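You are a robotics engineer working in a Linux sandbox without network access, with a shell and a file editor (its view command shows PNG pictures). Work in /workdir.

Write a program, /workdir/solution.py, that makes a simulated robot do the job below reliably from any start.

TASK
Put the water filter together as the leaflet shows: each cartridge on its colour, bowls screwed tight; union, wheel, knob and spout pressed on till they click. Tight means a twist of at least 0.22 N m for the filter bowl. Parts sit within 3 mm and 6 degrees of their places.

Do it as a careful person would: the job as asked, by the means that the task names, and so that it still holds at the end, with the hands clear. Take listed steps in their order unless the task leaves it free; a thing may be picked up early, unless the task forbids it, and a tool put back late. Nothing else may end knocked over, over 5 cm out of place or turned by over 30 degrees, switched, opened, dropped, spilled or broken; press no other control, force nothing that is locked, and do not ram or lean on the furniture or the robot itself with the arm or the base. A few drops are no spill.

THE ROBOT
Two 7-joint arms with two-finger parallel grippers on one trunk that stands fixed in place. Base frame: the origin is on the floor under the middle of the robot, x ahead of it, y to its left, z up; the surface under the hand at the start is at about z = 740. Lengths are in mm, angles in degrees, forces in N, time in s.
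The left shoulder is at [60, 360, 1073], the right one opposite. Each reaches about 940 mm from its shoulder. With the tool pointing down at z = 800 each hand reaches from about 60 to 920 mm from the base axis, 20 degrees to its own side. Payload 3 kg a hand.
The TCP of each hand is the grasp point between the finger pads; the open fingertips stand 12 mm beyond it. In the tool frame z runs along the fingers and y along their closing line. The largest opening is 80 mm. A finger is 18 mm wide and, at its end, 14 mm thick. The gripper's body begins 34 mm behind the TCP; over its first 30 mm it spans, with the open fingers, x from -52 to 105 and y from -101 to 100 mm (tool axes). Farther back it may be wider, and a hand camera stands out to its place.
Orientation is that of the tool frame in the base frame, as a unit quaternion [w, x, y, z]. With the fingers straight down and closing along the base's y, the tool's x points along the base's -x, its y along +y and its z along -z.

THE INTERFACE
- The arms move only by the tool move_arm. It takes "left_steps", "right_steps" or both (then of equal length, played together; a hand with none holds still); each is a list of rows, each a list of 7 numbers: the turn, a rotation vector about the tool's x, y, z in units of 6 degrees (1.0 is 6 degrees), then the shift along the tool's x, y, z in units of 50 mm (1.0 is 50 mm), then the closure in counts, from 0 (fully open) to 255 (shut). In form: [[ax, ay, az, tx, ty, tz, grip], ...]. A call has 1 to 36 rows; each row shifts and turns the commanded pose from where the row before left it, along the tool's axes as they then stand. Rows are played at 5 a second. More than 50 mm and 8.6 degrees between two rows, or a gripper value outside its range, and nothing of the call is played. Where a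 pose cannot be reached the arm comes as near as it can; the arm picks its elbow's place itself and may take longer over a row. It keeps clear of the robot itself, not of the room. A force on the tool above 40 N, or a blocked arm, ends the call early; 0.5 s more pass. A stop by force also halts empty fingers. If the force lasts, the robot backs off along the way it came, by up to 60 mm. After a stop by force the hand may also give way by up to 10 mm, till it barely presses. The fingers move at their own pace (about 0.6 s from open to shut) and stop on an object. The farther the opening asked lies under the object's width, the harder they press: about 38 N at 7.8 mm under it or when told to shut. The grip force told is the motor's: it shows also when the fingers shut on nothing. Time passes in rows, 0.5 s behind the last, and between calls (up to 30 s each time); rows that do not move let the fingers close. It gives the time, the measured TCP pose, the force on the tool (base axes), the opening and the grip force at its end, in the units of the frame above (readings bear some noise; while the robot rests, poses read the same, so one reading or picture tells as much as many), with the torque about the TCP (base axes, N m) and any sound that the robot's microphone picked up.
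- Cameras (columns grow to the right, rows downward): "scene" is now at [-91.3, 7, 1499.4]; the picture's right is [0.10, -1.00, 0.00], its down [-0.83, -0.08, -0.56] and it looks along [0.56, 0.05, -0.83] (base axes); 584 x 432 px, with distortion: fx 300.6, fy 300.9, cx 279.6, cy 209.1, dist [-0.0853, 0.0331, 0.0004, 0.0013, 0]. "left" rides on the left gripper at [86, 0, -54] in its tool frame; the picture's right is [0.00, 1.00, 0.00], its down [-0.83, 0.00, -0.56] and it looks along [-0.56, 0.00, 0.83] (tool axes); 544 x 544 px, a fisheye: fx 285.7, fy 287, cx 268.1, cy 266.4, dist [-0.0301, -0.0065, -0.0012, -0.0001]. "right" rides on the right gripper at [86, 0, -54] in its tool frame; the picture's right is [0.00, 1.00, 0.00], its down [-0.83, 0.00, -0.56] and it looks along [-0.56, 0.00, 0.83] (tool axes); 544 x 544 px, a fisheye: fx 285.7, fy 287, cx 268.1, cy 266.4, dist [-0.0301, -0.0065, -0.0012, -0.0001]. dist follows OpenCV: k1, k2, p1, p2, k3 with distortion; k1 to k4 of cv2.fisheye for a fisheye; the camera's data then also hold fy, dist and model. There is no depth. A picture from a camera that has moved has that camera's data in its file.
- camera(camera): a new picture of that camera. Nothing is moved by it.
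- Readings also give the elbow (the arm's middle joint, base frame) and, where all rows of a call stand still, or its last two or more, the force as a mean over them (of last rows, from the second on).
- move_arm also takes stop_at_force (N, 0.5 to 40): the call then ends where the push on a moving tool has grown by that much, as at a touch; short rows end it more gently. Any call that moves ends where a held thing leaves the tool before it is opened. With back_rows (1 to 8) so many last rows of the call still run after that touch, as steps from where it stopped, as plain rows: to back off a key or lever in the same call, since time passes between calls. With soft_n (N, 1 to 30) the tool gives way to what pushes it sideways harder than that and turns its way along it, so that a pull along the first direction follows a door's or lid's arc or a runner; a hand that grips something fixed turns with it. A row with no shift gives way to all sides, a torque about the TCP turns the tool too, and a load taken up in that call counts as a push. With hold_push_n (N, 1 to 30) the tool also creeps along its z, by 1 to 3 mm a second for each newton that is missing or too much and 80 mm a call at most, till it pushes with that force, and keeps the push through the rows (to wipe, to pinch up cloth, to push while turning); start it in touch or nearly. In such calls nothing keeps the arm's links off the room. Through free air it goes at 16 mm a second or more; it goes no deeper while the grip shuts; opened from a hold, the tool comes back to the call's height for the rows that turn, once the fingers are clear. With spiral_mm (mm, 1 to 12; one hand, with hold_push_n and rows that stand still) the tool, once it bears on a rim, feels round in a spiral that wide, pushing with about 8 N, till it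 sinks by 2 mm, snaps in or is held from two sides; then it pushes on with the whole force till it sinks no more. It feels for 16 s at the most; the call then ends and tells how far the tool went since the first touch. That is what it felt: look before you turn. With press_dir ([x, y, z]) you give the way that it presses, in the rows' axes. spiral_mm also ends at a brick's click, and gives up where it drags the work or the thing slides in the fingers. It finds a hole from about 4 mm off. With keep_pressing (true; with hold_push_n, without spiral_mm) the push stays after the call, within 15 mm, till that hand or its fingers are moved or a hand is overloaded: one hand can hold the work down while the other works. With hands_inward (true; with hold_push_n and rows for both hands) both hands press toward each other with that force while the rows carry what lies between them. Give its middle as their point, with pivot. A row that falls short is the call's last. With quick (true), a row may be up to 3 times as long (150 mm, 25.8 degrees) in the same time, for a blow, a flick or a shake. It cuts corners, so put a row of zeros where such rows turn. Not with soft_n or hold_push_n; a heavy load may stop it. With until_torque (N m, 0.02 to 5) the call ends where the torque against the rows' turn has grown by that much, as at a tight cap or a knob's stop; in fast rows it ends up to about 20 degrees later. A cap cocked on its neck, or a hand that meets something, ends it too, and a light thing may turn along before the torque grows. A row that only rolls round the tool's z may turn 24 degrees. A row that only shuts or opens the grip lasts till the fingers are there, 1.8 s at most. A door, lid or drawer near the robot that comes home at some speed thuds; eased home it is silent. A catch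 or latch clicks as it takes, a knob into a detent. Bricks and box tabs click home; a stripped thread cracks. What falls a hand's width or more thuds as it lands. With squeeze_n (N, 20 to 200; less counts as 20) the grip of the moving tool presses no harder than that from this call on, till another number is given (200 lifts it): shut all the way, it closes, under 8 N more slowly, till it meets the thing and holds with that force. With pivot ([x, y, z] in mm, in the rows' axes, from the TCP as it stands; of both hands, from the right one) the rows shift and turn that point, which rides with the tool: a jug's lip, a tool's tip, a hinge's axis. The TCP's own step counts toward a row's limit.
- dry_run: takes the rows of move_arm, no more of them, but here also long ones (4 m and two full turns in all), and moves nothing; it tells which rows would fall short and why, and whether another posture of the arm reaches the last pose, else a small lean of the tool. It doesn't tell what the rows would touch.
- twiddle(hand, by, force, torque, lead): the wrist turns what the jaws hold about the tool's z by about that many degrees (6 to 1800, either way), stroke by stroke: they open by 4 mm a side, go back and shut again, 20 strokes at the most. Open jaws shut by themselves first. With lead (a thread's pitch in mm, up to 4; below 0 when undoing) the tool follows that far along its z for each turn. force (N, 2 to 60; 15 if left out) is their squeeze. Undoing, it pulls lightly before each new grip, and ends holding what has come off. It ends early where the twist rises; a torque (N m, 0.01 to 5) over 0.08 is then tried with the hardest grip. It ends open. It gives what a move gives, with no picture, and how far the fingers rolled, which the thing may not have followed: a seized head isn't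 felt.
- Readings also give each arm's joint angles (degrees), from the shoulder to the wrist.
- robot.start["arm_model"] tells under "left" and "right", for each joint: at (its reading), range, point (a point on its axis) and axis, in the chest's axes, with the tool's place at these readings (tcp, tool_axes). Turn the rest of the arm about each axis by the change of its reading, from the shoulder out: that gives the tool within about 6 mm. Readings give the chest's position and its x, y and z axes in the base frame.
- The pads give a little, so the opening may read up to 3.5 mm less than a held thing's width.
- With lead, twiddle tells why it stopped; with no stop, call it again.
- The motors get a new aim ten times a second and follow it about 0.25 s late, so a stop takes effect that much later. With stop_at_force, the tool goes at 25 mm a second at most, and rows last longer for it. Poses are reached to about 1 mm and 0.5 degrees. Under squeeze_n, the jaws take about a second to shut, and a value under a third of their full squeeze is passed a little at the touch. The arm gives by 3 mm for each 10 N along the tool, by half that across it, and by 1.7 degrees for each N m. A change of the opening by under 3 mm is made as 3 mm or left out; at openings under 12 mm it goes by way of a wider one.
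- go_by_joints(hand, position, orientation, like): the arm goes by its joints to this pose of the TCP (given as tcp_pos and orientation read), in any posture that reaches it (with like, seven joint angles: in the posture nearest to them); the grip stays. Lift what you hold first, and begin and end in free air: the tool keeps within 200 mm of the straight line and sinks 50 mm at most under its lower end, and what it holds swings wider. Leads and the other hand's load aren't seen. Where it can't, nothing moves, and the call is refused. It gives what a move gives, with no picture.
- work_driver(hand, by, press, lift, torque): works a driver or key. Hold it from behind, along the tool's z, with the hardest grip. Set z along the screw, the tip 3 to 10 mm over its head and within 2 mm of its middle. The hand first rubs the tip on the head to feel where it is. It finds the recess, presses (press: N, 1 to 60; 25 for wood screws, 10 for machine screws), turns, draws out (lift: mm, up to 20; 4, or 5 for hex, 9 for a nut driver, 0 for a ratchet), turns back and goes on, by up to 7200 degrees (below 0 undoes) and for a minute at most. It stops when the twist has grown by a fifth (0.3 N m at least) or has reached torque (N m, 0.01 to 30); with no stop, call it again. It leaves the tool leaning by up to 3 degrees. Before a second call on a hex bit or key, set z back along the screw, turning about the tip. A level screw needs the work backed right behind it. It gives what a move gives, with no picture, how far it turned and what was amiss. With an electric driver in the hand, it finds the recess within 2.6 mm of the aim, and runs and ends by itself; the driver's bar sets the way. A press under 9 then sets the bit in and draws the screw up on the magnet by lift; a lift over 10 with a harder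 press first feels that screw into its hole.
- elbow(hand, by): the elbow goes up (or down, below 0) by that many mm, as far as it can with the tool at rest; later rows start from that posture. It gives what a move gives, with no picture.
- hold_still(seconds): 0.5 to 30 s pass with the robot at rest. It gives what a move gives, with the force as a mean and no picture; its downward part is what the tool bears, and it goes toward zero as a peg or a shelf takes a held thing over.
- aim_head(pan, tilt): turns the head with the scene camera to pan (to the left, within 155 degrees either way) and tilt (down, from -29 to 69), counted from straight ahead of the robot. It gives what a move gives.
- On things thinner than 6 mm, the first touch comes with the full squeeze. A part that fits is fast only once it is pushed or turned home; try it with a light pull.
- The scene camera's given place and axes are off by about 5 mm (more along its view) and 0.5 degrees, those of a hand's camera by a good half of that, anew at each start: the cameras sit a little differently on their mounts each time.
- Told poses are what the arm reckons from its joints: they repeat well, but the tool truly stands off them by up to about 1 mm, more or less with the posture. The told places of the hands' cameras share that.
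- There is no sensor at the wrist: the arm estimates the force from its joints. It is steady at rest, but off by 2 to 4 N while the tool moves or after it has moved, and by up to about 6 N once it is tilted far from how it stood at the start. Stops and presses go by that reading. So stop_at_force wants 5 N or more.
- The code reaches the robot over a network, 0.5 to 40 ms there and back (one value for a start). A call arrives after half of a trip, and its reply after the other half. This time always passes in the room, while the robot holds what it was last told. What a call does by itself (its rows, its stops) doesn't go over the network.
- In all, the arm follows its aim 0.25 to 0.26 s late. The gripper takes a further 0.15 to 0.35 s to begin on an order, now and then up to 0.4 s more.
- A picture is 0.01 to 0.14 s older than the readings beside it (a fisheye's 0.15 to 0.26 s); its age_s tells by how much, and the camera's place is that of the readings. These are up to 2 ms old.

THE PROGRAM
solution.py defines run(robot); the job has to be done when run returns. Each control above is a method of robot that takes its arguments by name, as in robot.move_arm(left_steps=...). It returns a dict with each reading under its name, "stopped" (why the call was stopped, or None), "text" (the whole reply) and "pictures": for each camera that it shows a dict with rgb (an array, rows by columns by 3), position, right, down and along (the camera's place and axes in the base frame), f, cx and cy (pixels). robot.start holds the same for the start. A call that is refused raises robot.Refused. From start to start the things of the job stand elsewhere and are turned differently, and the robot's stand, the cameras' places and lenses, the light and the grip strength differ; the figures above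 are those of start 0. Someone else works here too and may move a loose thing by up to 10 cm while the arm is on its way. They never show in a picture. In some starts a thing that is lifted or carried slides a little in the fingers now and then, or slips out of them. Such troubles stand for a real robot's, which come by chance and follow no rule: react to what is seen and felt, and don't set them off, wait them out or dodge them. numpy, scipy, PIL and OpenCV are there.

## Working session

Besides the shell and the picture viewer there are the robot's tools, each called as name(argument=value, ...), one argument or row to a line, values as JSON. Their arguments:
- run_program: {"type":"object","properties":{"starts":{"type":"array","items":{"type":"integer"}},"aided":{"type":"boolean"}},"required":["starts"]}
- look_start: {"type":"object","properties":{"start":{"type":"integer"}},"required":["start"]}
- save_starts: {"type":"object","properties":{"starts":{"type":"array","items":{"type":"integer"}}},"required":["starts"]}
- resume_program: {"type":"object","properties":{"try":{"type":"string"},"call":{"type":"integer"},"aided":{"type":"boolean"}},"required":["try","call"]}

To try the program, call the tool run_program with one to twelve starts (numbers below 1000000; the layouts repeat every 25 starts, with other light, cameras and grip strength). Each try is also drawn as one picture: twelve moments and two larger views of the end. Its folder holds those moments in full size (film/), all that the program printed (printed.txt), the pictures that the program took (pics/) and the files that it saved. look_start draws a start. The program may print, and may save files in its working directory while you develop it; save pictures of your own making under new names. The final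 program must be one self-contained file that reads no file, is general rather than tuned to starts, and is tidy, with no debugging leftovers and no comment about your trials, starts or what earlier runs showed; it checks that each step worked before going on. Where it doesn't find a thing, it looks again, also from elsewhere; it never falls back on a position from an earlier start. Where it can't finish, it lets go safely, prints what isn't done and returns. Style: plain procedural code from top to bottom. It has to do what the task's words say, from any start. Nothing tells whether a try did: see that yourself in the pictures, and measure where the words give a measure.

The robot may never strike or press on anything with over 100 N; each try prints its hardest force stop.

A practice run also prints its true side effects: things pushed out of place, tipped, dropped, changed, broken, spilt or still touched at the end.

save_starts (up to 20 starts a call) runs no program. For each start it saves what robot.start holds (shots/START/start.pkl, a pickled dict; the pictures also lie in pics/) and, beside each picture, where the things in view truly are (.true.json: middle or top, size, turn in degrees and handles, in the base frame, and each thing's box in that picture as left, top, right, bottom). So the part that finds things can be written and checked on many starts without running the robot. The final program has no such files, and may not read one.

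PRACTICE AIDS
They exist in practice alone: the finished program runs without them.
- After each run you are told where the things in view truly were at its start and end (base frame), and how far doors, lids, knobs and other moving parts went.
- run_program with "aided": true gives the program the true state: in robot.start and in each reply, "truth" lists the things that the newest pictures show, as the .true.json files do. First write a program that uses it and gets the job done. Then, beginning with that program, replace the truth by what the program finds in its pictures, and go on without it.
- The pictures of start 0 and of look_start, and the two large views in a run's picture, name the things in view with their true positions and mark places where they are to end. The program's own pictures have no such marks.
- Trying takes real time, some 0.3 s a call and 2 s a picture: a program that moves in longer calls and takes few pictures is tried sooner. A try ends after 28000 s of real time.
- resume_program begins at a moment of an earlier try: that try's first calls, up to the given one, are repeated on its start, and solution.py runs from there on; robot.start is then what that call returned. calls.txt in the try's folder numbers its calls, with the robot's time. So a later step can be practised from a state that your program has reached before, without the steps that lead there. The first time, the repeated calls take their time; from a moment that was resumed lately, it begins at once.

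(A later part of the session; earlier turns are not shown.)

```bash
cd /workdir; cat src/60_look.py src/30_kit.py src/05_debug.py
```

```text
# ---------------------------------------------------------------------------
# Looking round the table.
# ---------------------------------------------------------------------------

CAMERA = np.array([86, 0, -54])
UNCALIBRATED = np.eye(4)


def take_view(cell, hand):
    picture = command(cell, "camera", camera=hand)["pictures"][hand]
    view = make_view(picture, tool_of(cell, hand), cell["reading"][hand + "_width"])
    view["hand"], view["pose"] = hand, view["told"] @ cell["mounts"][hand]
    add_paints(view)
    return view


def view_from(cell, hand, pose):
    """A picture from this tool pose, or from as far above it as the room demands."""
    travel(cell, hand, at_least(pose, safe_height(cell, hand, [pose])), rest=4)
    return take_view(cell, hand)


def place_base(cell, pose):
    """Takes note of where the base stands, with all that is fitted to it."""
    for thing in cell["things"]:
        if "seat" in thing:
            thing["pose"] = pose @ thing["seat"]


def calibrate_hand(cell, hand):
    base = cell["base"]["pose"]
    bearing = heading(base[:3, 3] - cell["arms"][hand]["shoulder"])
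    views = [view_from(cell, hand, tool_pose([*base[:2, 3], TABLE + 168], bearing + SIDE[hand] * roll, tilt))
             for roll, tilt in ((60, 0), (-10, 0), (-45, 25), (-45, -25), (-80, 0), (-150, 0))]
    cell["mounts"][hand], pose = calibrate(views, base)
    place_base(cell, pose_of(pose[:3, 3], turn(Z * heading(pose[:3, 0]))))


def area_of(corners):
    hull = cv2.convexHull(np.column_stack(cells_of(corners)[::-1]).astype(np.int32))
    return cv2.fillConvexPoly(np.zeros(FLOOR_PLAN.shape[:2], np.uint8), hull, 1) > 0


def find_parts(cell, views, table, earlier):
    """Finds the trays and the loose parts, which are likeliest near them or near their last places, and maps the rest."""
    wood, mat = ground_paints(views, cell["things"], table)
    trays, on_table, on_tray = find_trays(mat), area_of(table), np.zeros(wood.shape, bool)
    for tray in trays:
        on_tray |= area_of(apply(tray, grid([-1, 1], [-1, 1], [0]).reshape(-1, 3) * [*TRAY, 0] / 2))
    likely = np.clip(1.6 - distance_to(on_tray | (height_map([cell["base"], *earlier]) > 0)) / 200, 0.5, 1) * (distance_to(~on_table) > 12)
    off_base = distance_to(height_map([cell["base"]]) > 0)
    likely[off_base > 700] = 0
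    wanted = [step["kind"] for step in STEPS[len(cell["fitted"]):]]
    stands = [{"kind": "spout", "pose": tray @ pose_of(rotation=turn(Z * yaw)) @ SPOUT_STAND} for tray in trays for yaw in (0, 180)]
    for kind in ("bowl", "orange", "union", "cream", "black", "seal", "wheel", "knob", "disc", "spout", "strainer"):
        if kind == "spout":
            cell["things"] += find_fixtures(views, cell["things"], trays)
        if kind in wanted:
            hints = [middle_of(thing)[:2] for thing in earlier + stands if thing["kind"] == kind]
            refuted = height_map(thing for thing in cell["refuted"] if thing["kind"] == kind) > 0
            doubt = np.where(ndimage.binary_dilation(refuted, iterations=10), 0.65, 1)
            count = wanted.count(kind)
            found = search(kind, floors_of(kind), views, cell["things"], table, likely * doubt, count, hints)
            if cell["surveys"] > 1 and kind == wanted[0] and sum(thing["credit"] > CONVINCING for thing in found) < count:
                found += search(kind, ON_BASE, views, cell["things"], table, 0.9 * doubt * (off_base < 10))
            cell["things"] += sorted(found, key=lambda thing: -thing["credit"])[:count]
    off_tray = distance_to(on_tray)
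    for thing in cell["things"]:
        foot, top = off_tray[cells_of(middle_of(thing) + np.outer([-40, 40], thing["pose"][:3, 2]))]
        point_along(thing, Z + thing["pose"][:3, 2] * (top - foot) * (tilt_of(thing["pose"]) > 60) * (tilt_of(thing["pose"]) < 120))
    known = distance_to(on_tray | (height_map(cell["things"]) > 0)) < 25
    strange = ndimage.binary_opening(on_table & ~known & (ndimage.uniform_filter(wood, 3) < 0.2), iterations=5)
    cell.update(ground=np.float32(np.where(on_tray, TRAY_TOP, TABLE)), clutter=np.float32(strange * (TABLE + 65)),
                table=on_table, bare=on_table & ~on_tray & ~strange)


def survey(cell):
    """Looks over the whole table and finds the base, the leaflet and the parts that aren't fitted yet."""
    earlier = [thing for thing in cell["things"] if thing["kind"] in GRIPS and "seat" not in thing]
    cell.update(things=[], clutter=np.float32(0), ground=np.float32(TABLE + 270))
    aside = RANDOM.uniform(-25, 25, 2) * min(cell["surveys"], 1)
    cell["surveys"] += 1
    views = [view_from(cell, hand, tool_pose([x + aside[0], SIDE[hand] * y + aside[1], TABLE + 320], 0, tilt))
             for hand in ("right", "left") for x, y, tilt in ((430, 440, 25), (690, 440, 12), (690, 110, 12), (440, 110, 25))]
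    table = find_table(views)
    middle = area_of(table) & (np.abs(FLOOR_PLAN[..., 1]) < 400)
    known = [settle(cell["base"], views, cell["fitted"])] if "pose" in cell["base"] else []
    for base in [base for base in known if base["rating"] > DOUBTFUL] or search("base", floors_of("base"), views, cell["fitted"], table, middle):
        cell["base"].update(base)
        cell["things"] = [cell["base"], *cell["fitted"]]
        place_base(cell, base["pose"])
        beyond = middle & (FLOOR_PLAN[..., 0] > base["pose"][0, 3])
        cell["things"] += search("leaflet", floors_of("leaflet"), views, cell["things"], table, beyond)
    if not any(thing["kind"] == "leaflet" for thing in cell["things"]):
        return False
    cell["ground"], y = np.float32(TABLE + 130), cell["base"]["pose"][1, 3]
    for hand in ("left", "right"):
        if cell["mounts"][hand] is UNCALIBRATED:
            calibrate_hand(cell, hand)
        stops = np.linspace(max(330, table[:, 0].min() + 40), table[:, 0].min() + 350, 3) + aside[0]
        views += [view_from(cell, hand, tool_pose([ahead, y + SIDE[hand] * out, TABLE + 190], 0, np.interp(ahead, [400, 750], [25, 5])))
                  for out, order in ((210, -1), (360, 1), (510, -1)) for ahead in stops[::order]]
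    for view in views:
        view["pose"] = view["told"] @ cell["mounts"][view["hand"]]
    find_parts(cell, views, find_table(views), earlier)
    note("surveyed call", DEBUG.get("calls"), cell["reading"]["time_s"], round(time.time() - DEBUG["t0"])); keep(cell, f"S{cell['surveys']}")  #DEBUG
    return True


def hidden_share(tool, points, others):
    """The share of some points that other things would hide from the camera of a hand at this pose."""
    eye = apply(tool, CAMERA)
    return np.mean(cast_all(others, eye, unit(points - eye))[0] < np.linalg.norm(points - eye, axis=1) - 3)


def viewing_costs(cell, hand, poses):
    relief = relief_of(cell)
    room = clearances(relief, poses, np.vstack(hand_skin(80, 80)), HEADROOM)
    return np.where(room < MARGINS[-2], np.inf, arm_costs(cell, hand, poses, relief))


def close_poses(cell, hand, thing):
    """Two tool poses from which the hand's camera sees a thing well, from different sides."""
    shape, middle = SHAPES[thing["kind"]], middle_of(thing)
    ways = np.array(list(itertools.product(range(0, 360, 30), (0, 20, -15), (0, 40, 90, 140))))
    poses = np.array([tool_pose(middle, yaw, tilt) @ pose_of([0, 0, -45 - 0.7 * shape["radius"] - back]) for yaw, tilt, back in ways])
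    costs = viewing_costs(cell, hand, poses) + ways[:, 2] / 30 + np.abs(ways[:, 1]) / 30
    points, others = skin_sample(thing), bodies(other for other in cell["things"] if other is not thing)
    for k in np.flatnonzero(np.isfinite(costs)):
        costs[k] += 8 * hidden_share(poses[k], points, others)
    sights = poses[:, :3] @ [*CAMERA, 1] - middle
    parallax, turning = np.array([angle_between(sights, sight) for sight in sights]), wrap(np.subtract.outer(ways[:, 0], ways[:, 0]))
    pairs = np.add.outer(costs, costs) + (np.maximum(55 - parallax, 0) / 15) ** 2 + np.abs(turning) / 150
    return poses[list(np.unravel_index(pairs.argmin(), pairs.shape))]


def inspect(cell, hand, thing):
    """Takes a close look at a thing and corrects its pose; gives the pictures, or none where it isn't there."""
    cell["opening"][hand] = 80
    views = [view_from(cell, hand, pose) for pose in close_poses(cell, hand, thing)]
    others = [other for other in cell["things"] if other is not thing]
    masks, lowest = [view["clear"] for view in views], skin_of(thing)[:, 2].min()
    grounds = cell["ground"][cells_of(middle_of(thing) + 45 * BALL)]
    floors = [floor for floor in floors_of(thing["kind"]) if min(floor, TRAY_TOP) in grounds] if lowest < TRAY_TOP + 14 else [lowest]
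    afresh = identify(thing["kind"], floors, views, masks, others, middle_of(thing), 2.5)
    found = most_credible([settle(thing, views, others), afresh], floors)
    note("inspect", hand, thing["kind"], check(cell, found))  #DEBUG
    snap(views, [found], "inspect")  #DEBUG
    if found["rating"] < DOUBTFUL:
        return []
    point_along(found, thing["pose"][:3, 2])
    if thing["kind"] in ("wheel", "knob") and bore_evidence(found, views) < 0:
        found = settle({**found, "pose": reversed_pose(found)}, views, others, 0.3)
    thing.update(found)
    return views


# ---------------------------------------------------------------------------
# The kit. Each part stands along its z, with its origin under its middle.
# ---------------------------------------------------------------------------

TABLE = 740.0
TRAY_TOP = TABLE + 8
PLATE = 35.2
NECKS = [(-92, 30), (0, 30), (92, 30)]
INLET, WHEEL_PIN, KNOB_PIN, SOCKET = (-123.9, -42), (-46, -42), (46, -42), (123.9, -42)
CARTRIDGES = ["cream", "black", "orange"]
TRAY = (320, 240)
FIXTURES = [("holder", -125, -60)] + [(kind, x, y) for kind, y in (("pedestal", -72), ("holder", 6)) for x in (-55, 30, 115)]
SPOUT_STAND = pose_of([-60, -50, 0], turn(Z * -90))
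KEYED = ("union", "spout")
REVERSIBLE = (*CARTRIDGES, "strainer")

# The leaflet's steps in their order: what goes where on the base.
STEPS = [{"name": name, "kind": kind, "seat": pose_of([*spot, height])} for name, kind, spot, height in [
    *((f"seal {k + 1}", "seal", neck, PLATE) for k, neck in enumerate(NECKS)),
    *((f"{paint} cartridge", paint, neck, PLATE) for paint, neck in zip(CARTRIDGES, NECKS)),
    *((f"disc {k + 1}", "disc", neck, PLATE + 72.6) for k, neck in enumerate(NECKS)),
    *((f"bowl {k + 1}", "bowl", neck, 40) for k, neck in enumerate(NECKS)),
    ("strainer", "strainer", INLET, PLATE), ("union", "union", INLET, 46.3),
    ("wheel", "wheel", WHEEL_PIN, 41.3), ("knob", "knob", KNOB_PIN, 41.3), ("spout", "spout", SOCKET, 40)]]

# How far above its seat a part meets what takes it, and how far above its seat it is let go at the most.
ENTRIES = {"seal": (18, 21), **{paint: (25.5, 4) for paint in CARTRIDGES}, "disc": (12.5, 4), "bowl": (13.5, 9),
           "strainer": (22, 12), "union": (11, 7), "wheel": (10.5, 6), "knob": (10.5, 6), "spout": (20, 10)}


def box(low, high, paint):
    return np.array(low, float), np.array(high, float), paint


def base_shape():
    flush, lathes = PLATE + 0.1, []
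    for (x, y), paint in zip(NECKS, CARTRIDGES):
        lathes.append(lathe("white", [(24.35, PLATE), (24.35, 53.2), (20.4, 53.2), (20.4, flush, paint), (6, flush),
                                      (6, 58), (3.4, 60.6), (0, 60.6)], (x, y, 0)))
        lathes.append(lathe("white", [(7, flush), (5.8, flush, paint), (0, flush)], (x - 8, y - 40, 0)))
    lathes.append(lathe("white", [(18, PLATE), (16.7, PLATE, "red"), (16.7, 46.6), (12.95, 46.6, "white"), (12.95, 57.2),
                                  (7.3, 57.2), (7.3, PLATE)], (*INLET, 0)))
    for pin, paint in ((WHEEL_PIN, "green"), (KNOB_PIN, "blue")):
        lathes.append(lathe("white", [(12, PLATE), (10.85, PLATE, paint), (10.85, 40.85), (3.85, 40.85, "grey"),
                                      (3.85, 51.7), (0, 51.7)], (*pin, 0)))
    lathes.append(lathe("metal", [(11.6, PLATE), (11.6, 60), (6.85, 60), (6.85, PLATE)], (*SOCKET, 0)))
    return make_shape(lathes, [box((-150, -70, 0), (150, 70, PLATE - 0.1), "white")])


def cap(paint, radius, height, chamfer):
    return lathe(paint, [(0, 0), (radius, 0), (radius, height - 0.7 * chamfer), (radius - 1.2 * chamfer, height), (0, height)])


def cartridge_shape(paint):
    return make_shape([lathe(paint, [(7.5, 0), (18.5, 0), (18.5, 1.4, "white"), (18.5, 7.4, paint), (18.5, 77.6, "white"),
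                                     (18.5, 83.6, paint), (18.5, 85), (7.5, 85), (7.5, 0)])])


def spout_shape():
    rise = [(0, -29.5 + 29.5 * np.cos(a), 95.5 + 29.5 * np.sin(a)) for a in np.radians(np.arange(0, 91, 15))]
    fall = [(0, -47 + 15 * np.cos(a), 110 + 15 * np.sin(a)) for a in np.radians(np.arange(90, 181, 22.5))]
    foot = lathe("metal", [(0, 0), (4.7, 0), (4.7, 20.5), (9, 20.5), (9, 39.8), (4.9, 39.8)])
    mouth = lathe("metal", [(4.9, 0), (4.9, 17.5), (0, 17.5)], fall[-1], -Z)
    return make_shape([foot, mouth] + pipe("metal", np.array([(0, 0, 39.8), *rise, *fall]), 4.9))


def fixture(kind, x=0, y=0):
    profile = [(28, 0), (28, 8), (22.6, 8), (22.6, 10.7), (0, 10.7)] if kind == "pedestal" else [(10.3, 0), (10.3, 13), (6.6, 13), (6.6, 0)]
    return lathe("mat", profile, (x, y, 0))


def leaflet_shape():
    corners = np.array([(6, -210, 0), (306, -210, 0), (306, 210, 0), (6, 210, 0), (6, -210, 0)], float)
    return make_shape(pipe("white", corners, 0.2), [box((0, -210, -1), (306, 210, 0), "white")], spacing=6)


SHAPES = {
    "base": base_shape(),
    "leaflet": leaflet_shape(),
    "holder": make_shape([fixture("holder")]),
    "pedestal": make_shape([fixture("pedestal")]),
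    "fixtures": make_shape([fixture(*entry) for entry in FIXTURES]),
    "seal": make_shape([lathe("black", [(25.2, 0), (29.1, 0), (29.1, 4.9), (25.2, 4.9), (25.2, 0)])]),
    **{paint: cartridge_shape(paint) for paint in CARTRIDGES},
    "disc": make_shape([lathe("grey", [(0, 0), (6, 0), (6, 12.4), (20.9, 12.4), (20.9, 20.8), (18.8, 22), (0, 22)])]),
    "bowl": make_shape([lathe("blue", [(25.6, 0), (28.4, 0), (28.4, 18), (25.6, 18), (25.6, 0)]),
                        lathe("glass", [(28.5, 18), (28.5, 93)]),
                        lathe("blue", [(0, 93), (28.4, 93), (28.4, 98.5), (17.2, 98.5), (17.2, 114.4), (0, 114.4)])]),
    "strainer": make_shape([lathe("metal", [(0, 0), (6.7, 0), (6.7, 32.8), (0, 32.8)])]),
    "union": make_shape([cap("red", 16.9, 31.5, 2.8),
                         lathe("red", [(5.4, 16), (5.4, 26), (4.4, 34), (0, 34)], (0, 0, 23), -X)]),
    "wheel": make_shape([cap("green", 15.9, 17, 1.5)]),
    "knob": make_shape([cap("blue", 12.6, 23.5, 1.5)]),
    "spout": spout_shape(),
}


def hand_boxes(width):
    """The gripper in its tool frame: fingers first, then body, connector, camera and wrist."""
    half = width / 2
    fingers = [box((-9, half, -6), (9, half + 14, 12), "black"), box((-10.5, half + 5, -14), (10.5, half + 20, -6), "white"),
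               box((-10.5, half + 10, -35), (10.5, half + 27, -14), "white")]
    fingers += [box((low[0], -high[1], low[2]), (high[0], -low[1], high[2]), paint) for low, high, paint in fingers]
    return fingers + [box((-20, -102, -60), (20, 102, -34), "white"), box((-27, -102, -115), (27, 102, -60), "white"),
                      box((-54, -18, -80), (-20, 18, -43), "black"), box((70, -18, -84), (109, 18, -47), "black"),
                      box((27, -8, -100), (80, 8, -68), "black"), box((-46, -46, -270), (46, 46, -100), "white"),
                      box((-85, -85, -162), (0, 0, -116), "white")]


def hand_shape(width, count=None):
    return {"faces": np.zeros((0, 11)), "boxes": hand_boxes(width)[:count], "middle": np.zeros(3), "radius": 1e4}
import os, time, pickle, gzip  #DEBUG
from PIL import Image  #DEBUG
DEBUG = {"n": 0, "t0": time.time()}  #DEBUG
TRUE_KIND = {'bowl seal':'seal','sediment cartridge':'cream','carbon cartridge':'black','mineral cartridge':'orange','centring disc':'disc','filter bowl':'bowl','inlet strainer':'strainer','hose union':'union','month wheel':'wheel','flow knob':'knob','filter base':'base'}  #DEBUG
def note(*a):  #DEBUG
    with open("log.txt", "a") as f: print(*[np.round(x, 1) if isinstance(x, (np.ndarray, float, np.floating)) else x for x in a], file=f)  #DEBUG
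def check(cell, t):  #DEBUG
    m = middle_of(t); s = f"r{t.get('rating', 0):.2f}"; c = [x for x in cell["reading"].get("truth", []) + (DEBUG.get("truth0", []) if not cell["fitted"] else []) if TRUE_KIND.get(x["name"], x["name"].split()[-1]) == t["kind"]]  #DEBUG
    if not c: return s + f" {m.round().astype(int).tolist()} t{tilt_of(t['pose']):.0f}"  #DEBUG
    x = min(c, key=lambda x: np.linalg.norm(m - x["centre"]))  #DEBUG
    return s + f" d{np.linalg.norm(m - x['centre']):.1f} t{tilt_of(t['pose']):.0f}/{x['tilt']}" + (f" y{wrap(heading(t['pose'][:3, 0]) - x['yaw']):.0f}" if t["kind"] in TURNED else "")  #DEBUG
def snap(views, things, tag, size=220):  #DEBUG
    ims = []  #DEBUG
    for v in views:  #DEBUG
        t = things[0]; c = project(v, middle_of(t)[None])[0]; r = min(260, (SHAPES[t["kind"]]["radius"] + 14) * 290 / np.linalg.norm(v["pose"][:3, 3] - middle_of(t))); k = size / 2 / r  #DEBUG
        im = cv2.warpAffine(v["rgb"], np.array([[k, 0, (r - c[0]) * k], [0, k, (r - c[1]) * k]]), (size, size), flags=cv2.INTER_AREA)  #DEBUG
        for u in things:  #DEBUG
            for p in seen_edges(SHAPES[u["kind"]], u["pose"], v, bodies(o for o in things if o is not u))[1][::2]: cv2.circle(im, tuple(int(x) for x in np.round((p - c + r) * k * 16)), 12, (0, 255, 255), -1, cv2.LINE_AA, 4)  #DEBUG
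        cv2.putText(im, f"{DEBUG['n']} {tag} {things[0]['kind']}", (2, 10), 0, .38, (255, 255, 0), 1); ims.append(im)  #DEBUG
    Image.fromarray(np.hstack(ims)).save(f"s{DEBUG['n']:03d}_{tag}_{things[0]['kind']}.jpg", quality=90); DEBUG["n"] += 1  #DEBUG
def keep(cell, name=None):  #DEBUG
    pickle.dump({"calls": DEBUG.get("calls", 0)} | {k: v for k, v in cell.items() if k not in ("robot", "reading", "ground", "clutter", "bare")} | {k: (cell[k].astype(np.float16) if k != "bare" else np.packbits(cell[k])) for k in ("ground", "clutter", "bare") if k in cell}, gzip.open(f"cell{name or len(cell['fitted'])}.pkl.gz", "wb"))  #DEBUG
def spoil_mode(step):  #DEBUG
    plan = eval(open("/workdir/spoil.txt").read()).get(int(os.getcwd().split("start")[-1].split("_")[0].split("/")[0]), {}) if os.path.exists("/workdir/spoil.txt") else {}  #DEBUG
    return None if step["name"] in DEBUG.setdefault("spoilt", set()) else plan.get(step["name"])  #DEBUG
def spoil_plan(cell, step, thing, hand, move):  #DEBUG
    if spoil_mode(step) in (None, "route"): return move  #DEBUG
    kind, starts = step["kind"], [{**s, OTHER[hand]: s[hand] + np.inf} for s in starts_of(cell, thing)]; stops = stops_for(cell, kind, spoil_mode(step), [cell["base"]["pose"][:3, 3], middle_of(thing) * [1, 0.5, 1]]); DEBUG["spoilt"].add(step["name"])  #DEBUG
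    new = min(best_move(kind, starts, stops), best_handover(cell, kind, starts, stops), key=lambda m: m["cost"]); note("SPOIL", step["name"], new["cost"]); cell["unsure"] = True  #DEBUG
    return new if np.isfinite(new["cost"]) else move  #DEBUG
def spoil_carry(cell, step, hand, move):  #DEBUG
    if spoil_mode(step) != "route": return  #DEBUG
    DEBUG["spoilt"].add(step["name"]); park(cell, OTHER[hand]); goal = move["to"] @ move["grip"]; path = route(cell, hand, at_least(goal, safe_height(cell, hand, [goal])))  #DEBUG
    k = int(np.random.default_rng().integers(1, len(path))); cell["opening"][hand] = 0; follow(cell, hand, path[:k + 1]); set_jaws(cell, hand, move["width"] + 12); note("SPOIL dropped at", load_pose(cell, hand)[:3, 3])  #DEBUG
def restore(cell):  #DEBUG
    if not os.path.exists("/workdir/resume.txt") or cell["reading"]["time_s"] < 1: return 0  #DEBUG
    cell.update(pickle.load(gzip.open(open("/workdir/resume.txt").read().strip()))); cell["ground"] = np.float32(cell["ground"]); cell["clutter"] = np.float32(cell["clutter"])  #DEBUG
    cell["bare"] = np.unpackbits(cell["bare"])[:cell["ground"].size].reshape(cell["ground"].shape) > 0; DEBUG["calls"] = cell.pop("calls"); cell["missed"] = [m for m in cell["missed"] if isinstance(m, tuple)]; cell.setdefault("table", ndimage.binary_fill_holes(ndimage.binary_closing(cell["bare"] | (cell["ground"] > TABLE), iterations=5))); return len(cell["fitted"])  #DEBUG
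```

```bash
cd /workdir; cat dev/st.sh dev/lg.sh; sh dev/st.sh 041_start56 "bowl 3" all | cut -c1-330 | head -90
```

```text
# st.sh rundir "step name" [all]: the log of one step
awk -v s="== $2" 'index($0,"==")==1{on=(index($0,s)==1)} on' /workdir/runs/$1/log.txt | ( [ -n "$3" ] && cat || grep -v -E '^  (load|base)' ) | sed 's/np.float64//g; s/stopped in row [0-9]* ([a-z]* hand): //; s/the force on the tool changed.*/touch/; s/  */ /g' | cut -c1-130
# compact log: lg.sh dir from to [all]
if [ -n "$4" ]; then sed -n "$2,$3p" /workdir/runs/$1/log.txt; else sed -n "$2,$3p" /workdir/runs/$1/log.txt | grep -v -E '^  (load|base)'; fi | sed 's/np.float64//g; s/stopped in row [0-9]* ([a-z]* hand): //; s/  */ /g' | cut -c1-150
== bowl 3 call 460
inspect left bowl r0.56 d1.5 t90/90
bowl 3 left cost 39.8 lean 60.0 [ 384. -116. 740.] t 1187.7 1384
 ! short left [-36.6 -3. 31. ] [ 1.8 16.5 29.5] [ 317.3 -425.1 898.2] [48.2, 65.4, 49.3, 53.5, -59.3, 69.0, -66.6] 1384.0] left jo
 ! unwind left [-91.1, -32.2, 34.1, 135.9, 18.3, 72.7, -57.0]
 ! short left [-90.5 37.8 24.8] [0.1 1.6 9.2] [ 317.3 -425.1 898.2] [52.8, 54.4, 32.0, 62.0, -57.4, 66.3, -82.8] ] left joints all
 pregrasp r0.51 d1.4 t90/90 moved [ 0.1 0.1 -0.1] paint 0.8 0.9
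 ! short left [-75.3 18.3 60.5] [-0.2 0.4 4.9] [ 343.3 -407.5 862.6] [45.0, 62.0, 50.8, 60.7, -74.8, 73.9, -79.9] 1384.0] left joi
 down [ 62.6 43. 169.1] None
inspect left bowl r0.57 d1.5 t90/90
bowl 3 left cost 42.4 lean 60.0 [ 384. -116. 740.] t 1248.6 1435
 ! short left [ 11.5 -34.1 29.9] [-12. -12. -46.4] [ 317.5 -425.3 898.2] [46.5, 67.8, 54.9, 53.2, -64.9, 71.0, 38.0] 1384.0] left 
 ! unwind left [-151.4, 62.2, 124.3, 132.2, -47.4, 93.2, 0.9]
 ! short left [ 71.4 -53. 0.7] [-0. -1.4 0.5] [ 317.5 -425.3 898.2] [57.9, 53.6, 21.6, 63.8, -50.4, 61.0, 88.2] ] left joints allo
 pregrasp r0.44 d2.4 t90/90 moved [-0.3 -0.9 -0.1] paint 0.8 0.9
 ! short left [ 48. -22. 34.8] [ 0. -0.5 0.3] [ 342.6 -408.1 850. ] [43.2, 70.4, 59.3, 59.8, -86.4, 76.2, 95.3] 1384.2] left joint
 down [ 52.6 37.6 123. ] None
 ! short left [-14.4 0. -26.3] [0. 0. 0.] [ 369.9 -388.3 933.4] [43.2, 70.4, 59.3, 59.8, -86.4, 76.2, 95.3] 1384.0] left joints al
 ! short left [-32.5 13.1 -30.9] [ -5.4 43.1 -67.1] [ 384.8 -376.4 946.1] [43.2, 70.4, 59.3, 59.8, -86.4, 76.2, 95.3] 1384.0] left
 ! short left [-2.623e+02 6.848e+02 4.000e-01] [-1.1 14.4 -7.7] [ 664.7 271.7 1026.3] [43.2, 70.4, 59.3, 59.8, -86.4, 76.2, 95.3] 
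 ! unwind left [43.2, 70.4, 59.3, 59.8, -86.4, 76.2, 95.3]
inspect left bowl r0.55 d1.5 t90/90
bowl 3 left cost 52.5 lean 60.0 [ 384. -116. 740.] t 1322.8 1492
 ! short left [-54. -21.7 84.4] [ 1.6 17.8 31.8] [ 296.5 -423.3 841.7] [42.8, 72.1, 66.2, 54.6, -74.6, 75.2, -61.0] 1384.1] left j
 ! unwind left [-152.2, 60.9, 124.5, 132.2, -46.4, 92.4, 0.3]
 ! short left [-133.1 39.1 66.5] [-0.2 1.7 10.9] [ 296.5 -423.3 841.7] [52.4, 50.9, 29.8, 67.5, -55.1, 64.1, -80.0] t joints allow
 pregrasp r0.44 d1.6 t90/90 moved [ 0. -0.1 -0.2] paint 0.8 0.9
 ! short left [-84.7 19.5 58.6] [0. 1. 6.3] [ 329.5 -401.3 860.7] [41.6, 60.3, 52.9, 66.1, -75.2, 73.4, -76.0] 1384.1] left joints
 down [ 79.2 52. 172.7] None
leaflet ['r0.72 [779, -27, 872] t60 c0.57']
bowl ['r0.46 d0.5 t90/90 c0.30', 'r0.23 d94.8 t92/90 c0.23']
bowl ['r0.11 d48.1 t1/0 c0.10', 'r0.07 d49.5 t91/0 c0.06']
union ['r0.57 d1.6 t45/47 y-1 c0.57']
wheel ['r0.56 d1.5 t4/0 c0.56']
knob ['r0.54 [420, -331, 760] t2 c0.54']
spout ['r0.39 [390, -384, 815] t1 c0.39', 'r0.19 [359, 591, 750] t90 c0.17']
strainer ['r0.59 d2.2 t90/90 c0.59', 'r0.28 d293.4 t90/90 c0.19']
surveyed call 572 1471.1 1682
inspect left bowl r0.56 d1.2 t90/90
bowl 3 left cost 53.7 lean 60.0 [ 384. -116. 740.] t 1520.8 1725
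 ! short left [-34.8 -1.3 27.4] [ 1.5 15.1 27.1] [ 317.5 -425. 898.8] [50.1, 64.9, 46.2, 52.7, -57.9, 69.1, -68.8] 8, 1384.1] left
 ! unwind left [-84.9, -30.3, 29.2, 136.0, 15.1, 71.4, -54.1]
 ! short left [-85.2 38.3 24.8] [-0.1 1.2 8.5] [ 317.5 -425. 898.8] [54.6, 53.6, 29.1, 62.6, -55.4, 65.5, -83.4] ] left joints all
 pregrasp r0.52 d1.3 t90/90 moved [-0. -0.1 -0. ] paint 0.9 0.9
 ! short left [-70.5 17.9 59.7] [-0. 0.7 4.4] [ 340.5 -408.5 859.4] [43.5, 64.9, 56.2, 60.5, -80.1, 76.2, -79.8] 1384.1] left join
 down [ 56.4 40.3 163. ] None
inspect left bowl r0.55 d1.3 t90/90
bowl 3 left cost 55.6 lean 60.0 [ 384. -116. 740.] t 1584.6 1781
 ! short left [ 29.2 -49.5 83.5] [-12.7 -12.2 -49.2] [ 296.5 -422.9 841.6] [45.7, 66.8, 55.4, 55.8, -64.6, 70.7, 36.5] 1384.1] lef
 ! unwind left [-152.2, 60.3, 123.8, 132.1, -46.2, 91.5, -0.5]
 ! short left [109.9 -61.7 46.9] [-0.1 -1.4 0.6] [ 296.5 -422.9 841.6] [55.1, 50.8, 24.9, 69.3, -53.3, 60.3, 90.9] joints allow a 
 pregrasp r0.41 d1.5 t90/90 moved [ 0. -0.3 0.4] paint 0.8 0.8
 ! short left [ 57.4 -27.4 37.6] [-0.2 -0.5 0.3] [ 327. -402.1 849.8] [41.5, 65.8, 56.6, 66.0, -83.0, 74.3, 97.7] 1384.1] left joi
 down [ 64.9 45.9 133.2] None
 ! short left [-14.5 0. -26.3] [0. 0. 0.] [ 361.5 -377. 940.3] [41.5, 65.8, 56.6, 66.0, -83.0, 74.3, 97.7] 1384.1] left joints all
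 ! short left [-38. 3.6 -21. ] [ -5.7 43.1 -67. ] [ 384.9 -375.6 947. ] [41.5, 65.8, 56.6, 66.0, -83.0, 74.3, 97.7] 1384.1] left j
 ! short left [-263.1 688.2 -2.2] [-1.3 14.8 -7.8] [ 655.3 287.1 1033.5] [41.5, 65.8, 56.6, 66.0, -83.0, 74.3, 97.7] 1384.1] left 
 ! unwind left [41.5, 65.8, 56.6, 66.0, -83.0, 74.3, 97.7]
inspect left bowl r0.56 d1.4 t90/90
bowl 3 left cost 56.5 lean 60.0 [ 384. -116. 740.] t 1656.9 1840
 ! short left [ 13.6 -29.6 27.4] [ -9.8 -10.9 -41. ] [ 317.5 -425.2 898.8] [43.2, 77.4, 74.8, 51.9, -87.1, 80.3, 46.3] 1] left joi
 ! unwind left [-136.9, 81.2, 125.2, 129.7, -59.2, 110.0, 11.3]
 ! short left [ 66. -50.7 -0.4] [ 0. -1. 0.3] [ 317.5 -425.2 898.8] [58.4, 53.9, 21.6, 63.6, -51.1, 61.1, 88.7] ] left joints allo
 pregrasp r0.51 d1.6 t90/90 moved [ 0. -0.3 0.6] paint 0.8 0.8
 ! short left [ 44.2 -19.6 33.7] [ 0.1 -0.7 0.3] [ 339.7 -409.4 847.1] [45.9, 68.6, 53.7, 59.0, -81.7, 73.8, 95.2] 1384.1] left jo
 down [ 46.4 33.4 116.5] None
 ! short left [-14.5 -0. -26.3] [0. 0. 0.] [ 364. -391.9 927.9] [45.9, 68.6, 53.7, 59.0, -81.7, 73.8, 95.2] 1384.1] left joints al
 ! short left [-303.4 655.8 -48.6] [-0.9 13.7 -7.4] [ 669. 237.4 1085.9] [45.9, 68.6, 53.7, 59.0, -81.7, 73.8, 95.2] 1384.1] left 
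 ! short left [-303.4 655.8 -48.6] [-0.9 13.7 -7.4] [ 669. 237.4 1085.9] [45.9, 68.6, 53.7, 59.0, -81.7, 73.8, 95.2] 1384.1] left 
 ! unwind left [45.9, 68.6, 53.7, 59.0, -81.7, 73.8, 95.2]
 ! go_by_joints None stopped (left hand): the force on the tool passed its limit at 50 N (the readings are from after the stop); t
base ['r0.42 d2.0 t0/0 y-0 c0.42', 'r0.13 d245.1 t0/0 y99 c0.13']
leaflet ['r0.67 [792, -25, 872] t60 c0.54']
bowl ['r0.19 d23.2 t94/90 c0.14', 'r0.08 d461.6 t88/0 c0.07']
bowl ['r0.09 d41.1 t1/0 c0.07', 'r0.08 d92.1 t89/0 c0.07']
union ['r0.51 d2.2 t45/47 y0 c0.51']
wheel ['r0.59 d1.4 t1/0 c0.59', 'r0.00 d200.7 t91/0 c0.00']
knob ['r0.40 [487, -162, 760] t2 c0.40', 'r0.30 [360, -640, 762] t97 c0.21']
spout ['r0.37 [454, -191, 815] t1 c0.37', 'r0.19 [436, 612, 799] t7 c0.15']
strainer ['r0.57 d2.5 t90/90 c0.57', 'r0.26 d335.8 t82/90 c0.20']
surveyed call 689 1816.4 2067
leaflet ['r0.66 [791, -25, 873] t60 c0.53']
bowl ['r0.25 d12.3 t89/90 c0.13', 'r0.12 d466.5 t86/0 c0.10']
bowl ['r0.06 d105.0 t1/0 c0.06', 'r0.05 d94.1 t89/0 c0.05']
union ['r0.48 d2.4 t46/47 y0 c0.48']
wheel ['r0.59 d2.1 t2/0 c0.59']
knob ['r0.49 [487, -162, 760] t1 c0.49']
spout ['r0.31 [455, -190, 815] t1 c0.31', 'r0.18 [697, 189, 811] t0 c0.16']
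strainer ['r0.54 d3.2 t90/90 c0.54', 'r0.28 d317.8 t90/90 c0.22']
surveyed call 744 1934.2 2229
```

```bash
cd /workdir; grep -n "short" runs/041_start56/log.txt | head -3 | cut -c1-600; sh dev/st.sh 041_start56 "bowl 3" all | cut -c1-330 | tail -n +91 | head -70; ls runs/041_start56 | grep -v '^s[0-9]' ; cat dev/rd.py dev/t_plan.py dev/planim.py dev/p2.sh
```

```text
68:   ! short left [  2.1   2.1 -12.9] [0.4 0.6 0. ] [570.2 -24.6 827.2] [11.4, 39.8, 26.8, 106.8, -26.1, 38.8, -90.9] 1] left joints allow a turn about the tool's z of: [130.0, -260.0] chest position: [0.1, 0.1, 1073.0] chest axes: [[1.0, 0.0, -0.0001], [0.0, 1.0, 0.0], [0.0001, 0.0, 1.0]] head pan, tilt: [1.7, 52.6]
87:   ! short left [ -2.4   2.9 -15.5] [-0.1 -0.3 -0.1] [ 581.5 -115.7  827. ] [33.0, 47.1, 11.5, 88.4, -11.4, 45.8, 9.9] 1370.9] left joints allow a turn about the tool's z of: [240.0, -140.0] chest position: [-0.2, -0.0, 1072.9] chest axes: [[1.0, 0.0, 0.0], [0.0, 1.0, 0.0], [0.0, 0.0, 1.0]] head pan, tilt: [1.7, 52.6]
253:   ! short left [-36.6  -3.   31. ] [ 1.8 16.5 29.5] [ 317.3 -425.1  898.2] [48.2, 65.4, 49.3, 53.5, -59.3, 69.0, -66.6]  1384.0] left joints allow a turn about the tool's z of: [140.0, -10.0] chest position: [-0.2, -0.0, 1072.9] chest axes: [[1.0, 0.0, 0.0], [0.0, 1.0, 0.0], [0.0, 0.0, 1.0]] head pan, tilt: [1.7, 52.6]
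leaflet ['r0.73 [792, -25, 872] t60 c0.58']
bowl ['r0.27 d10.2 t90/90 c0.13', 'r0.24 d96.6 t89/90 c0.12']
bowl ['r0.10 d79.9 t90/0 c0.07', 'r0.07 d37.6 t1/0 c0.06']
union ['r0.49 d2.1 t46/47 y-0 c0.49']
wheel ['r0.52 d1.9 t0/0 c0.52']
knob ['r0.50 [486, -162, 760] t4 c0.50']
spout ['r0.39 [454, -191, 814] t1 c0.39', 'r0.17 [388, 591, 749] t89 c0.15']
strainer ['r0.61 d2.5 t90/90 c0.61', 'r0.29 d334.9 t90/90 c0.23']
surveyed call 799 2051.9 2425
leaflet ['r0.73 [791, -24, 873] t60 c0.59']
bowl ['r0.58 d1.0 t90/90 c0.29', 'r0.13 d468.2 t87/0 c0.11']
bowl ['r0.07 d70.6 t90/0 c0.07', 'r0.07 d49.1 t1/0 c0.06']
union ['r0.53 d2.4 t46/47 y-1 c0.53']
wheel ['r0.58 d2.1 t2/0 c0.58']
knob ['r0.48 [487, -162, 760] t1 c0.48']
spout ['r0.38 [454, -191, 815] t1 c0.38', 'r0.17 [438, 591, 755] t90 c0.16']
strainer ['r0.49 d2.5 t90/90 c0.49', 'r0.30 d323.6 t78/90 c0.24']
surveyed call 854 2170.0 2626
inspect right bowl r0.46 d1.5 t90/90
bowl 3 right cost 15.2 lean 50.0 [ 448. -548. 740.] t 2208.7 2654
 pregrasp r0.43 d1.6 t90/90 moved [-0.1 0. 0.1] paint 0.9 0.8
 down [-0.1 0.2 0.1] None
 shut 56.4 34.1 of 57.0
 load [ 1.9 1.4 -0.7] [ 0.3 -0.4 0. ] 0.6
 load [ 1.9 1.4 -0.7] [ 0.3 -0.5 0.1] 0.6
 load is r0.00 d2.0 t0/0 w 56.4
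 put down [0.7 0. 1.9] 56.4
inspect right bowl r0.43 d1.0 t0/0
bowl 3 right cost 0.0 lean 0.0 seat t 2258.0 2700
 pregrasp r0.44 d0.9 t0/0 moved [ 0.1 -0.1 0. ] paint 0.7 0.7
 down [0. 0.6 0.1] None
 shut 33.0 34.1 of 34.4
 base [1.6 0.4 1.7] -0.2 [0.54, 0.56, 0.58]
 watch [315 -24 340] 9.9 1.0 0.3
 base [-0.3 -0.2 -0.1] -0.1 [0.46, 0.45, 0.46]
 side [-1.3 -0.3 -1.9] 0.7
 load [ 1.8 -1.5 2.2] [-0.5 -0.9 -0. ] 0.5
 load [ 1.4 -1.5 2.8] [-0.7 0.1 0. ] 0.5
 load is r0.00 d1.0 t1/1 w 33.0
 insert [1.1 0.1 5.5] [-1.3, -0.7, 1.0] 0
 ! twiddle None the twist at the wrist rose to the torque asked for
 twiddle -1.6 718.0 6 [0.11, 0.01, 0.06]
 ! twiddle None the twist at the wrist rose to the torque asked for
 twiddle -1.6 0.0 2 [-0.12, 0.11, 0.03]
 base [-0.6 -0.1 -0.6] -0.2 [0.67, 0.68, 0.68]
 seen [ 0.4 0.5 -0.8] r0.38 d1.8 t0/0 0.3
calls.txt
cell0.pkl.gz
cell1.pkl.gz
cell10.pkl.gz
cell11.pkl.gz
cell12.pkl.gz
cell13.pkl.gz
cell14.pkl.gz
cell15.pkl.gz
cell16.pkl.gz
cell2.pkl.gz
cell3.pkl.gz
cell4.pkl.gz
cell5.pkl.gz
cell6.pkl.gz
cell7.pkl.gz
cell8.pkl.gz
cell9.pkl.gz
cellS1.pkl.gz
cellS2.pkl.gz
cellS3.pkl.gz
cellS4.pkl.gz
cellS5.pkl.gz
cellS6.pkl.gz
cellS7.pkl.gz
film
film.png
log.txt
pics
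printed.txt
solution.py
from lib import *
import gzip
def cellof(d,n): return pickle.load(gzip.open(f'/workdir/runs/{d}/cell{n}.pkl.gz'))
def pics(d,a=1,b=9999): return [f for f in sorted(glob.glob(f'/workdir/runs/{d}/pics/*.png'),key=num) if a<=num(f)<=b and 'scene' not in f]
def num(f): return int(f.split('/')[-1].split('_')[0])
def near(d,p,a=1,b=9999,dist=200):
    out=[]
    for f in pics(d,a,b):
        j=json.load(open(f.replace('.png','.json'))); r=np.array(p)-j['position']
        if np.linalg.norm(r)<dist and angle_between(r,j['along'])<35: out.append(f)
    return out
def anycell(d): return pickle.load(gzip.open(sorted(glob.glob(f'/workdir/runs/{d}/cell[1-9S]*.pkl.gz'))[0]))
def views(d,fs,w=80,m=None):
    f=f'/workdir/runs/{d}/mounts.pkl'; m=m or (pickle.load(open(f,'rb')) if os.path.exists(f) else anycell(d)['mounts']); V=[]
    for f in fs:
        h='left' if 'left' in f else 'right'; v=loadview(f,m[h],w); v['hand']=h; add_paints(v); V.append(v)
    return V
def truth_of(d):
    t=json.load(open(glob.glob(f'/workdir/shots/{int(d.split("start")[1])%25}/pics/*scene*.true.json')[0])); return t['things']
def unpack(cell):
    cell["ground"] = np.float32(cell["ground"]); cell["clutter"] = np.float32(cell["clutter"])
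    cell["bare"] = np.unpackbits(cell["bare"])[:cell["ground"].size].reshape(cell["ground"].shape) > 0; cell.setdefault('table', ndimage.binary_fill_holes(ndimage.binary_closing(cell['bare'] | (cell['ground'] > TABLE), iterations=5))); return cell
def first_survey(d):
    """views of the first survey, calibrated (cached)"""
    fs=pics(d)[:38]; f=f'/workdir/runs/{d}/mounts.pkl'
    if glob.glob(f'/workdir/runs/{d}/cell[1-9S]*.pkl.gz'): m=anycell(d)['mounts']
    elif os.path.exists(f): m=pickle.load(open(f,'rb'))
    else:
        t=truth_of(d)[0]; B=pose_of([*t['centre'][:2],TABLE],turn(Z*t['yaw'])); m={}
        for h,a in (('left',8),('right',23)): m[h]=calibrate([loadview(x) for x in fs[a:a+6]],B)[0]
        pickle.dump(m,open(f,'wb'))
    return views(d,fs[:8]+fs[14:23]+fs[29:],m=m)
from rd import *
d=sys.argv[1].split('/')[-1]
f='Offline' if os.path.exists(f'/workdir/runs/{d}/cellOffline.pkl.gz') else 'S1'
cell=unpack(cellof(d,f)); cell['missed']=[]
def show(m,kind):
    if not np.isfinite(m['cost']): return 'NONE'
    t=m['from']@m['grip']; return f"{m['hand'][0]}{m['cost']:.0f} L{angle_between(m['grip'][:3,2],-Z):.0f}"+(' H' if 'meeting' in m else '' if m['seats'] else f" t{tilt_of(m['to']):.0f}")
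t0=time.time(); res=[]
for step in STEPS:
    out=[]; kind=step['kind']; seat=cell['base']['pose']@step['seat']
    for k in range(4):
        c=[t for t in cell['things'] if t['kind']==kind and 'seat' not in t]
        if not c: out.append('MISSING'); t={'kind':kind}; cell['things'].append(t); break
        m=plan_move(cell,c,seat); out.append(show(m,kind))
        if not np.isfinite(m['cost']):
            p=plan_nudge(cell,c[0]); out.append(f"nudge{p['cost']:.0f} {p.get('way',Z).round(1)}")
            if np.isfinite(p['cost']): c[0]['pose']=shifted(c[0]['pose'],NUDGE*p['way']); t=c[0]; continue
        t=m.get('thing',c[0]); t['pose']=m.get('to',t['pose'])
        if not np.isfinite(m['cost']) or m['seats']: break
    t['pose']=seat; t['seat']=step['seat']
    if len(out)>1 or m['cost']>9 or 'MISSING' in out: res.append(step['name']+': '+', '.join(out))
print(d,round(time.time()-t0),' | '.join(res))
from rd import *
def plan_im(cell,apart=(),box=(180,900,-650,750),sc=0.75):
    r=relief_of(cell,apart)[0]; im=cv2.applyColorMap(np.uint8(np.clip((r-735)*2.2,0,255)),cv2.COLORMAP_TURBO)[...,::-1].copy()
    im[cell['clutter']>0]=(255,0,255); im[~cell['table']&(r<=TABLE)]=(0,0,0)
    im=im[box[0]//2:box[1]//2,(box[2]+900)//2:(box[3]+900)//2][::-1,::-1]
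    return cv2.resize(im,None,fx=sc,fy=sc,interpolation=cv2.INTER_AREA)
if __name__=='__main__':
    ims=[plan_im(unpack(cellof('033_start37','Offline')))]+[plan_im(unpack(cellof(f'035_start{s}','S1'))) for s in (38,39,40)]
    mosaic(ims,2,'/tmp/m.png')
# run a script over run dirs on two cores
export OMP_NUM_THREADS=1 OPENBLAS_NUM_THREADS=1; cd /workdir/dev; S=$1; shift
printf '%s\n' "$@" | xargs -P2 -I{} sh -c "python $S {} > {}/$(basename $S .py).txt 2>&1"
for d in "$@"; do cat $d/$(basename $S .py).txt; done
```

```bash
cd /workdir; cat build.py; cp solution.py /tmp/solution_041.py; mkdir -p /tmp/src_041 && cp src/*.py /tmp/src_041/; sh dev/st.sh 041_start58 "union" all | cut -c1-330 | head -40; cat src/10_geometry.py
```

```text
import glob, re, sys
final = len(sys.argv) > 1 and sys.argv[1] == 'final'
files = sorted(glob.glob('/workdir/src/[0-9]*.py'))
parts = [open(f).read().strip('\n') for f in files]
if final:
    parts = ['\n'.join(l for l in p.split('\n') if not l.rstrip().endswith('#DEBUG')).strip('\n') for p in parts]
open('/workdir/solution.py', 'w').write('\n\n\n'.join(p for p in parts if p) + '\n')
== union call 1164
inspect left union r0.59 d0.8 t3/0 y-0
union left cost 5.9 lean 20.0 seat t 2827.8 3831
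 pregrasp r0.56 d0.8 t2/0 y-0 moved [0.1 0.1 0. ] paint 0.9 0.9
 down [-0.2 -0. 0.4] None
 shut 32.7 30.0 of 33.8
 ! short left [ 39.2 -57.3 2.8] [-5.1 -0.8 39.2] [417.6 199.3 957.3] [86.0, -5.9, -65.0, 138.1, 164.2, -32.7, -104.5] ool's z of: 
 ! short left [-227.3 328.1 -199.3] [-7.3 11.5 31.4] [ 320. 680. 1130.] [84.8, -7.4, -64.8, 138.5, 162.0, -32.7, -104.9] tool's z 
 ! unwind left [84.8, -7.4, -64.8, 138.5, 162.0, -32.7, -104.9]
 ! go_by_joints None fell short: it found no way there; nothing moved
 ! short left [ 238.3 -201.7 76.3] [-15.3 21.4 151.2] [353.6 -36. 868.4] [89.2, -4.8, -68.0, 137.2, 164.2, -32.6, -111.8] z of: [1
 base [ 0.2 -0.4 0. ] -0.1 [0.61, 0.6, 0.61]
 watch [120 -24 290] 8.7 1.0 0.2
 ! short left [ 90.8 -105.4 -2.7] [-6.7 10.4 68.3] [384.5 120.5 951.9] [96.2, -3.8, -73.5, 136.9, 164.9, -32.4, -115.8] out the to
 blocked 140.6 fell short
 base [-0.1 -0.3 0.1] 0.0 [0.62, 0.62, 0.61]
 side [ 0.5 0.9 -0.2] 0.5
 load [-0.1 -0.3 -0.4] [-0.9 -0.5 0.7] 0.5
 load [-0.8 -0.4 0.4] [-1.1 -0.4 0.6] 0.5
 load is r0.00 d1.2 t32/33 y1 w 32.7
 ! short left [ 80.8 -112.6 -1.5] [-7. 10.4 67.5] [382.5 113. 952.8] [96.8, -4.1, -72.8, 136.9, 164.9, -32.7, -119.5] e tool's z o
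 blocked 141.2 fell short
 base [ 0. 0.3 -0.4] -0.2 [0.62, 0.62, 0.63]
 side [0.6 0.7 0. ] 0.6
 load [ 0.2 -0.2 -0. ] [-0.3 -0.2 -0.4] 0.5
 load [-0.9 -0.1 0.6] [-0.1 2.3 -0.4] 0.6
 load is r0.00 d0.9 t31/33 y1 w 32.7
 ! short left [ 68.5 -114. -0.5] [-5.2 9.9 65.2] [380.6 109.4 954. ] [92.3, -3.9, -66.7, 137.0, 164.9, -32.7, -122.7] out the tool
 blocked 144.3 fell short
 base [ 0.4 -0.3 0.8] 0.1 [0.59, 0.59, 0.59]
 side [ 0.4 0.3 -0.3] 0.6
 load [ 1.3 0. -0.4] [-0.3 -2.2 -0.1] 0.5
 load [0.1 0.1 0.3] [-0.1 0.9 -0.1] 0.6
 load is r0.00 d0.6 t31/34 y1 w 32.7
 ! short left [ 57.8 -120.4 0.4] [-4.3 10.3 65.1] [378.7 100.3 955.6] [89.0, -4.1, -61.9, 137.2, 164.6, -32.6, -125.7] out the too
 blocked 145.4 fell short
 base [-0. 0.2 -0.9] 0.0 [0.55, 0.56, 0.58]
 side [0.1 0.5 0.3] 0.6
 load [ 0.6 -0.2 -0.6] [-0.1 -0.9 -0.1] 0.6
 load [ 0.3 -0.3 -0.3] [-0.2 -1.1 -0.2] 0.6
import functools
import itertools

import cv2
import numpy as np
from scipy import ndimage
from scipy.optimize import least_squares
from scipy.spatial import cKDTree
from scipy.spatial.transform import Rotation

# ---------------------------------------------------------------------------
# Geometry. A pose is a 4 x 4 matrix; lengths are in mm, angles in degrees.
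# ---------------------------------------------------------------------------

X, Y, Z = np.eye(3)
DOWN = np.diag([-1.0, 1.0, -1.0])
RANDOM = np.random.default_rng(0)


def unit(v):
    v = np.asarray(v, float)
    return v / (np.linalg.norm(v, axis=-1, keepdims=True) + 1e-12)


def turn(vector):
    return Rotation.from_rotvec(np.asarray(vector, float), degrees=True).as_matrix()


def turn_vector(rotation):
    return Rotation.from_matrix(rotation).as_rotvec(degrees=True)


def angle_between(a, b):
    return np.degrees(np.arccos(np.clip(unit(a) @ unit(b), -1, 1)))


def turn_onto(a, b):
    """The shortest rotation that takes direction a to direction b."""
    axis = np.cross(a, b)
    if np.linalg.norm(axis) < 1e-9:
        axis = np.cross(a, [0.3, 0.5, 0.8])
    return turn(unit(axis) * angle_between(a, b))


def heading(v):
    return np.degrees(np.arctan2(v[1], v[0]))


def wrap(angle):
    return (angle + 180) % 360 - 180


def pose_of(place=(0, 0, 0), rotation=np.eye(3)):
    pose = np.eye(4)
    pose[:3, :3], pose[:3, 3] = rotation, place
    return pose


def inverse(pose):
    return pose_of(-pose[:3, :3].T @ pose[:3, 3], pose[:3, :3].T)


def apply(pose, points):
    return np.asarray(points, float) @ pose[:3, :3].T + pose[:3, 3]


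def shifted(pose, by):
    return pose_of(pose[:3, 3] + by, pose[:3, :3])


def nudged(pose, twist, about):
    """The pose shifted by twist[:3] and turned by twist[3:] about a point."""
    rotation = turn(twist[3:])
    return pose_of(about + twist[:3] + rotation @ (pose[:3, 3] - about), rotation @ pose[:3, :3])


def grid(*axes):
    return np.stack(np.meshgrid(*axes, indexing="ij"), -1)
```

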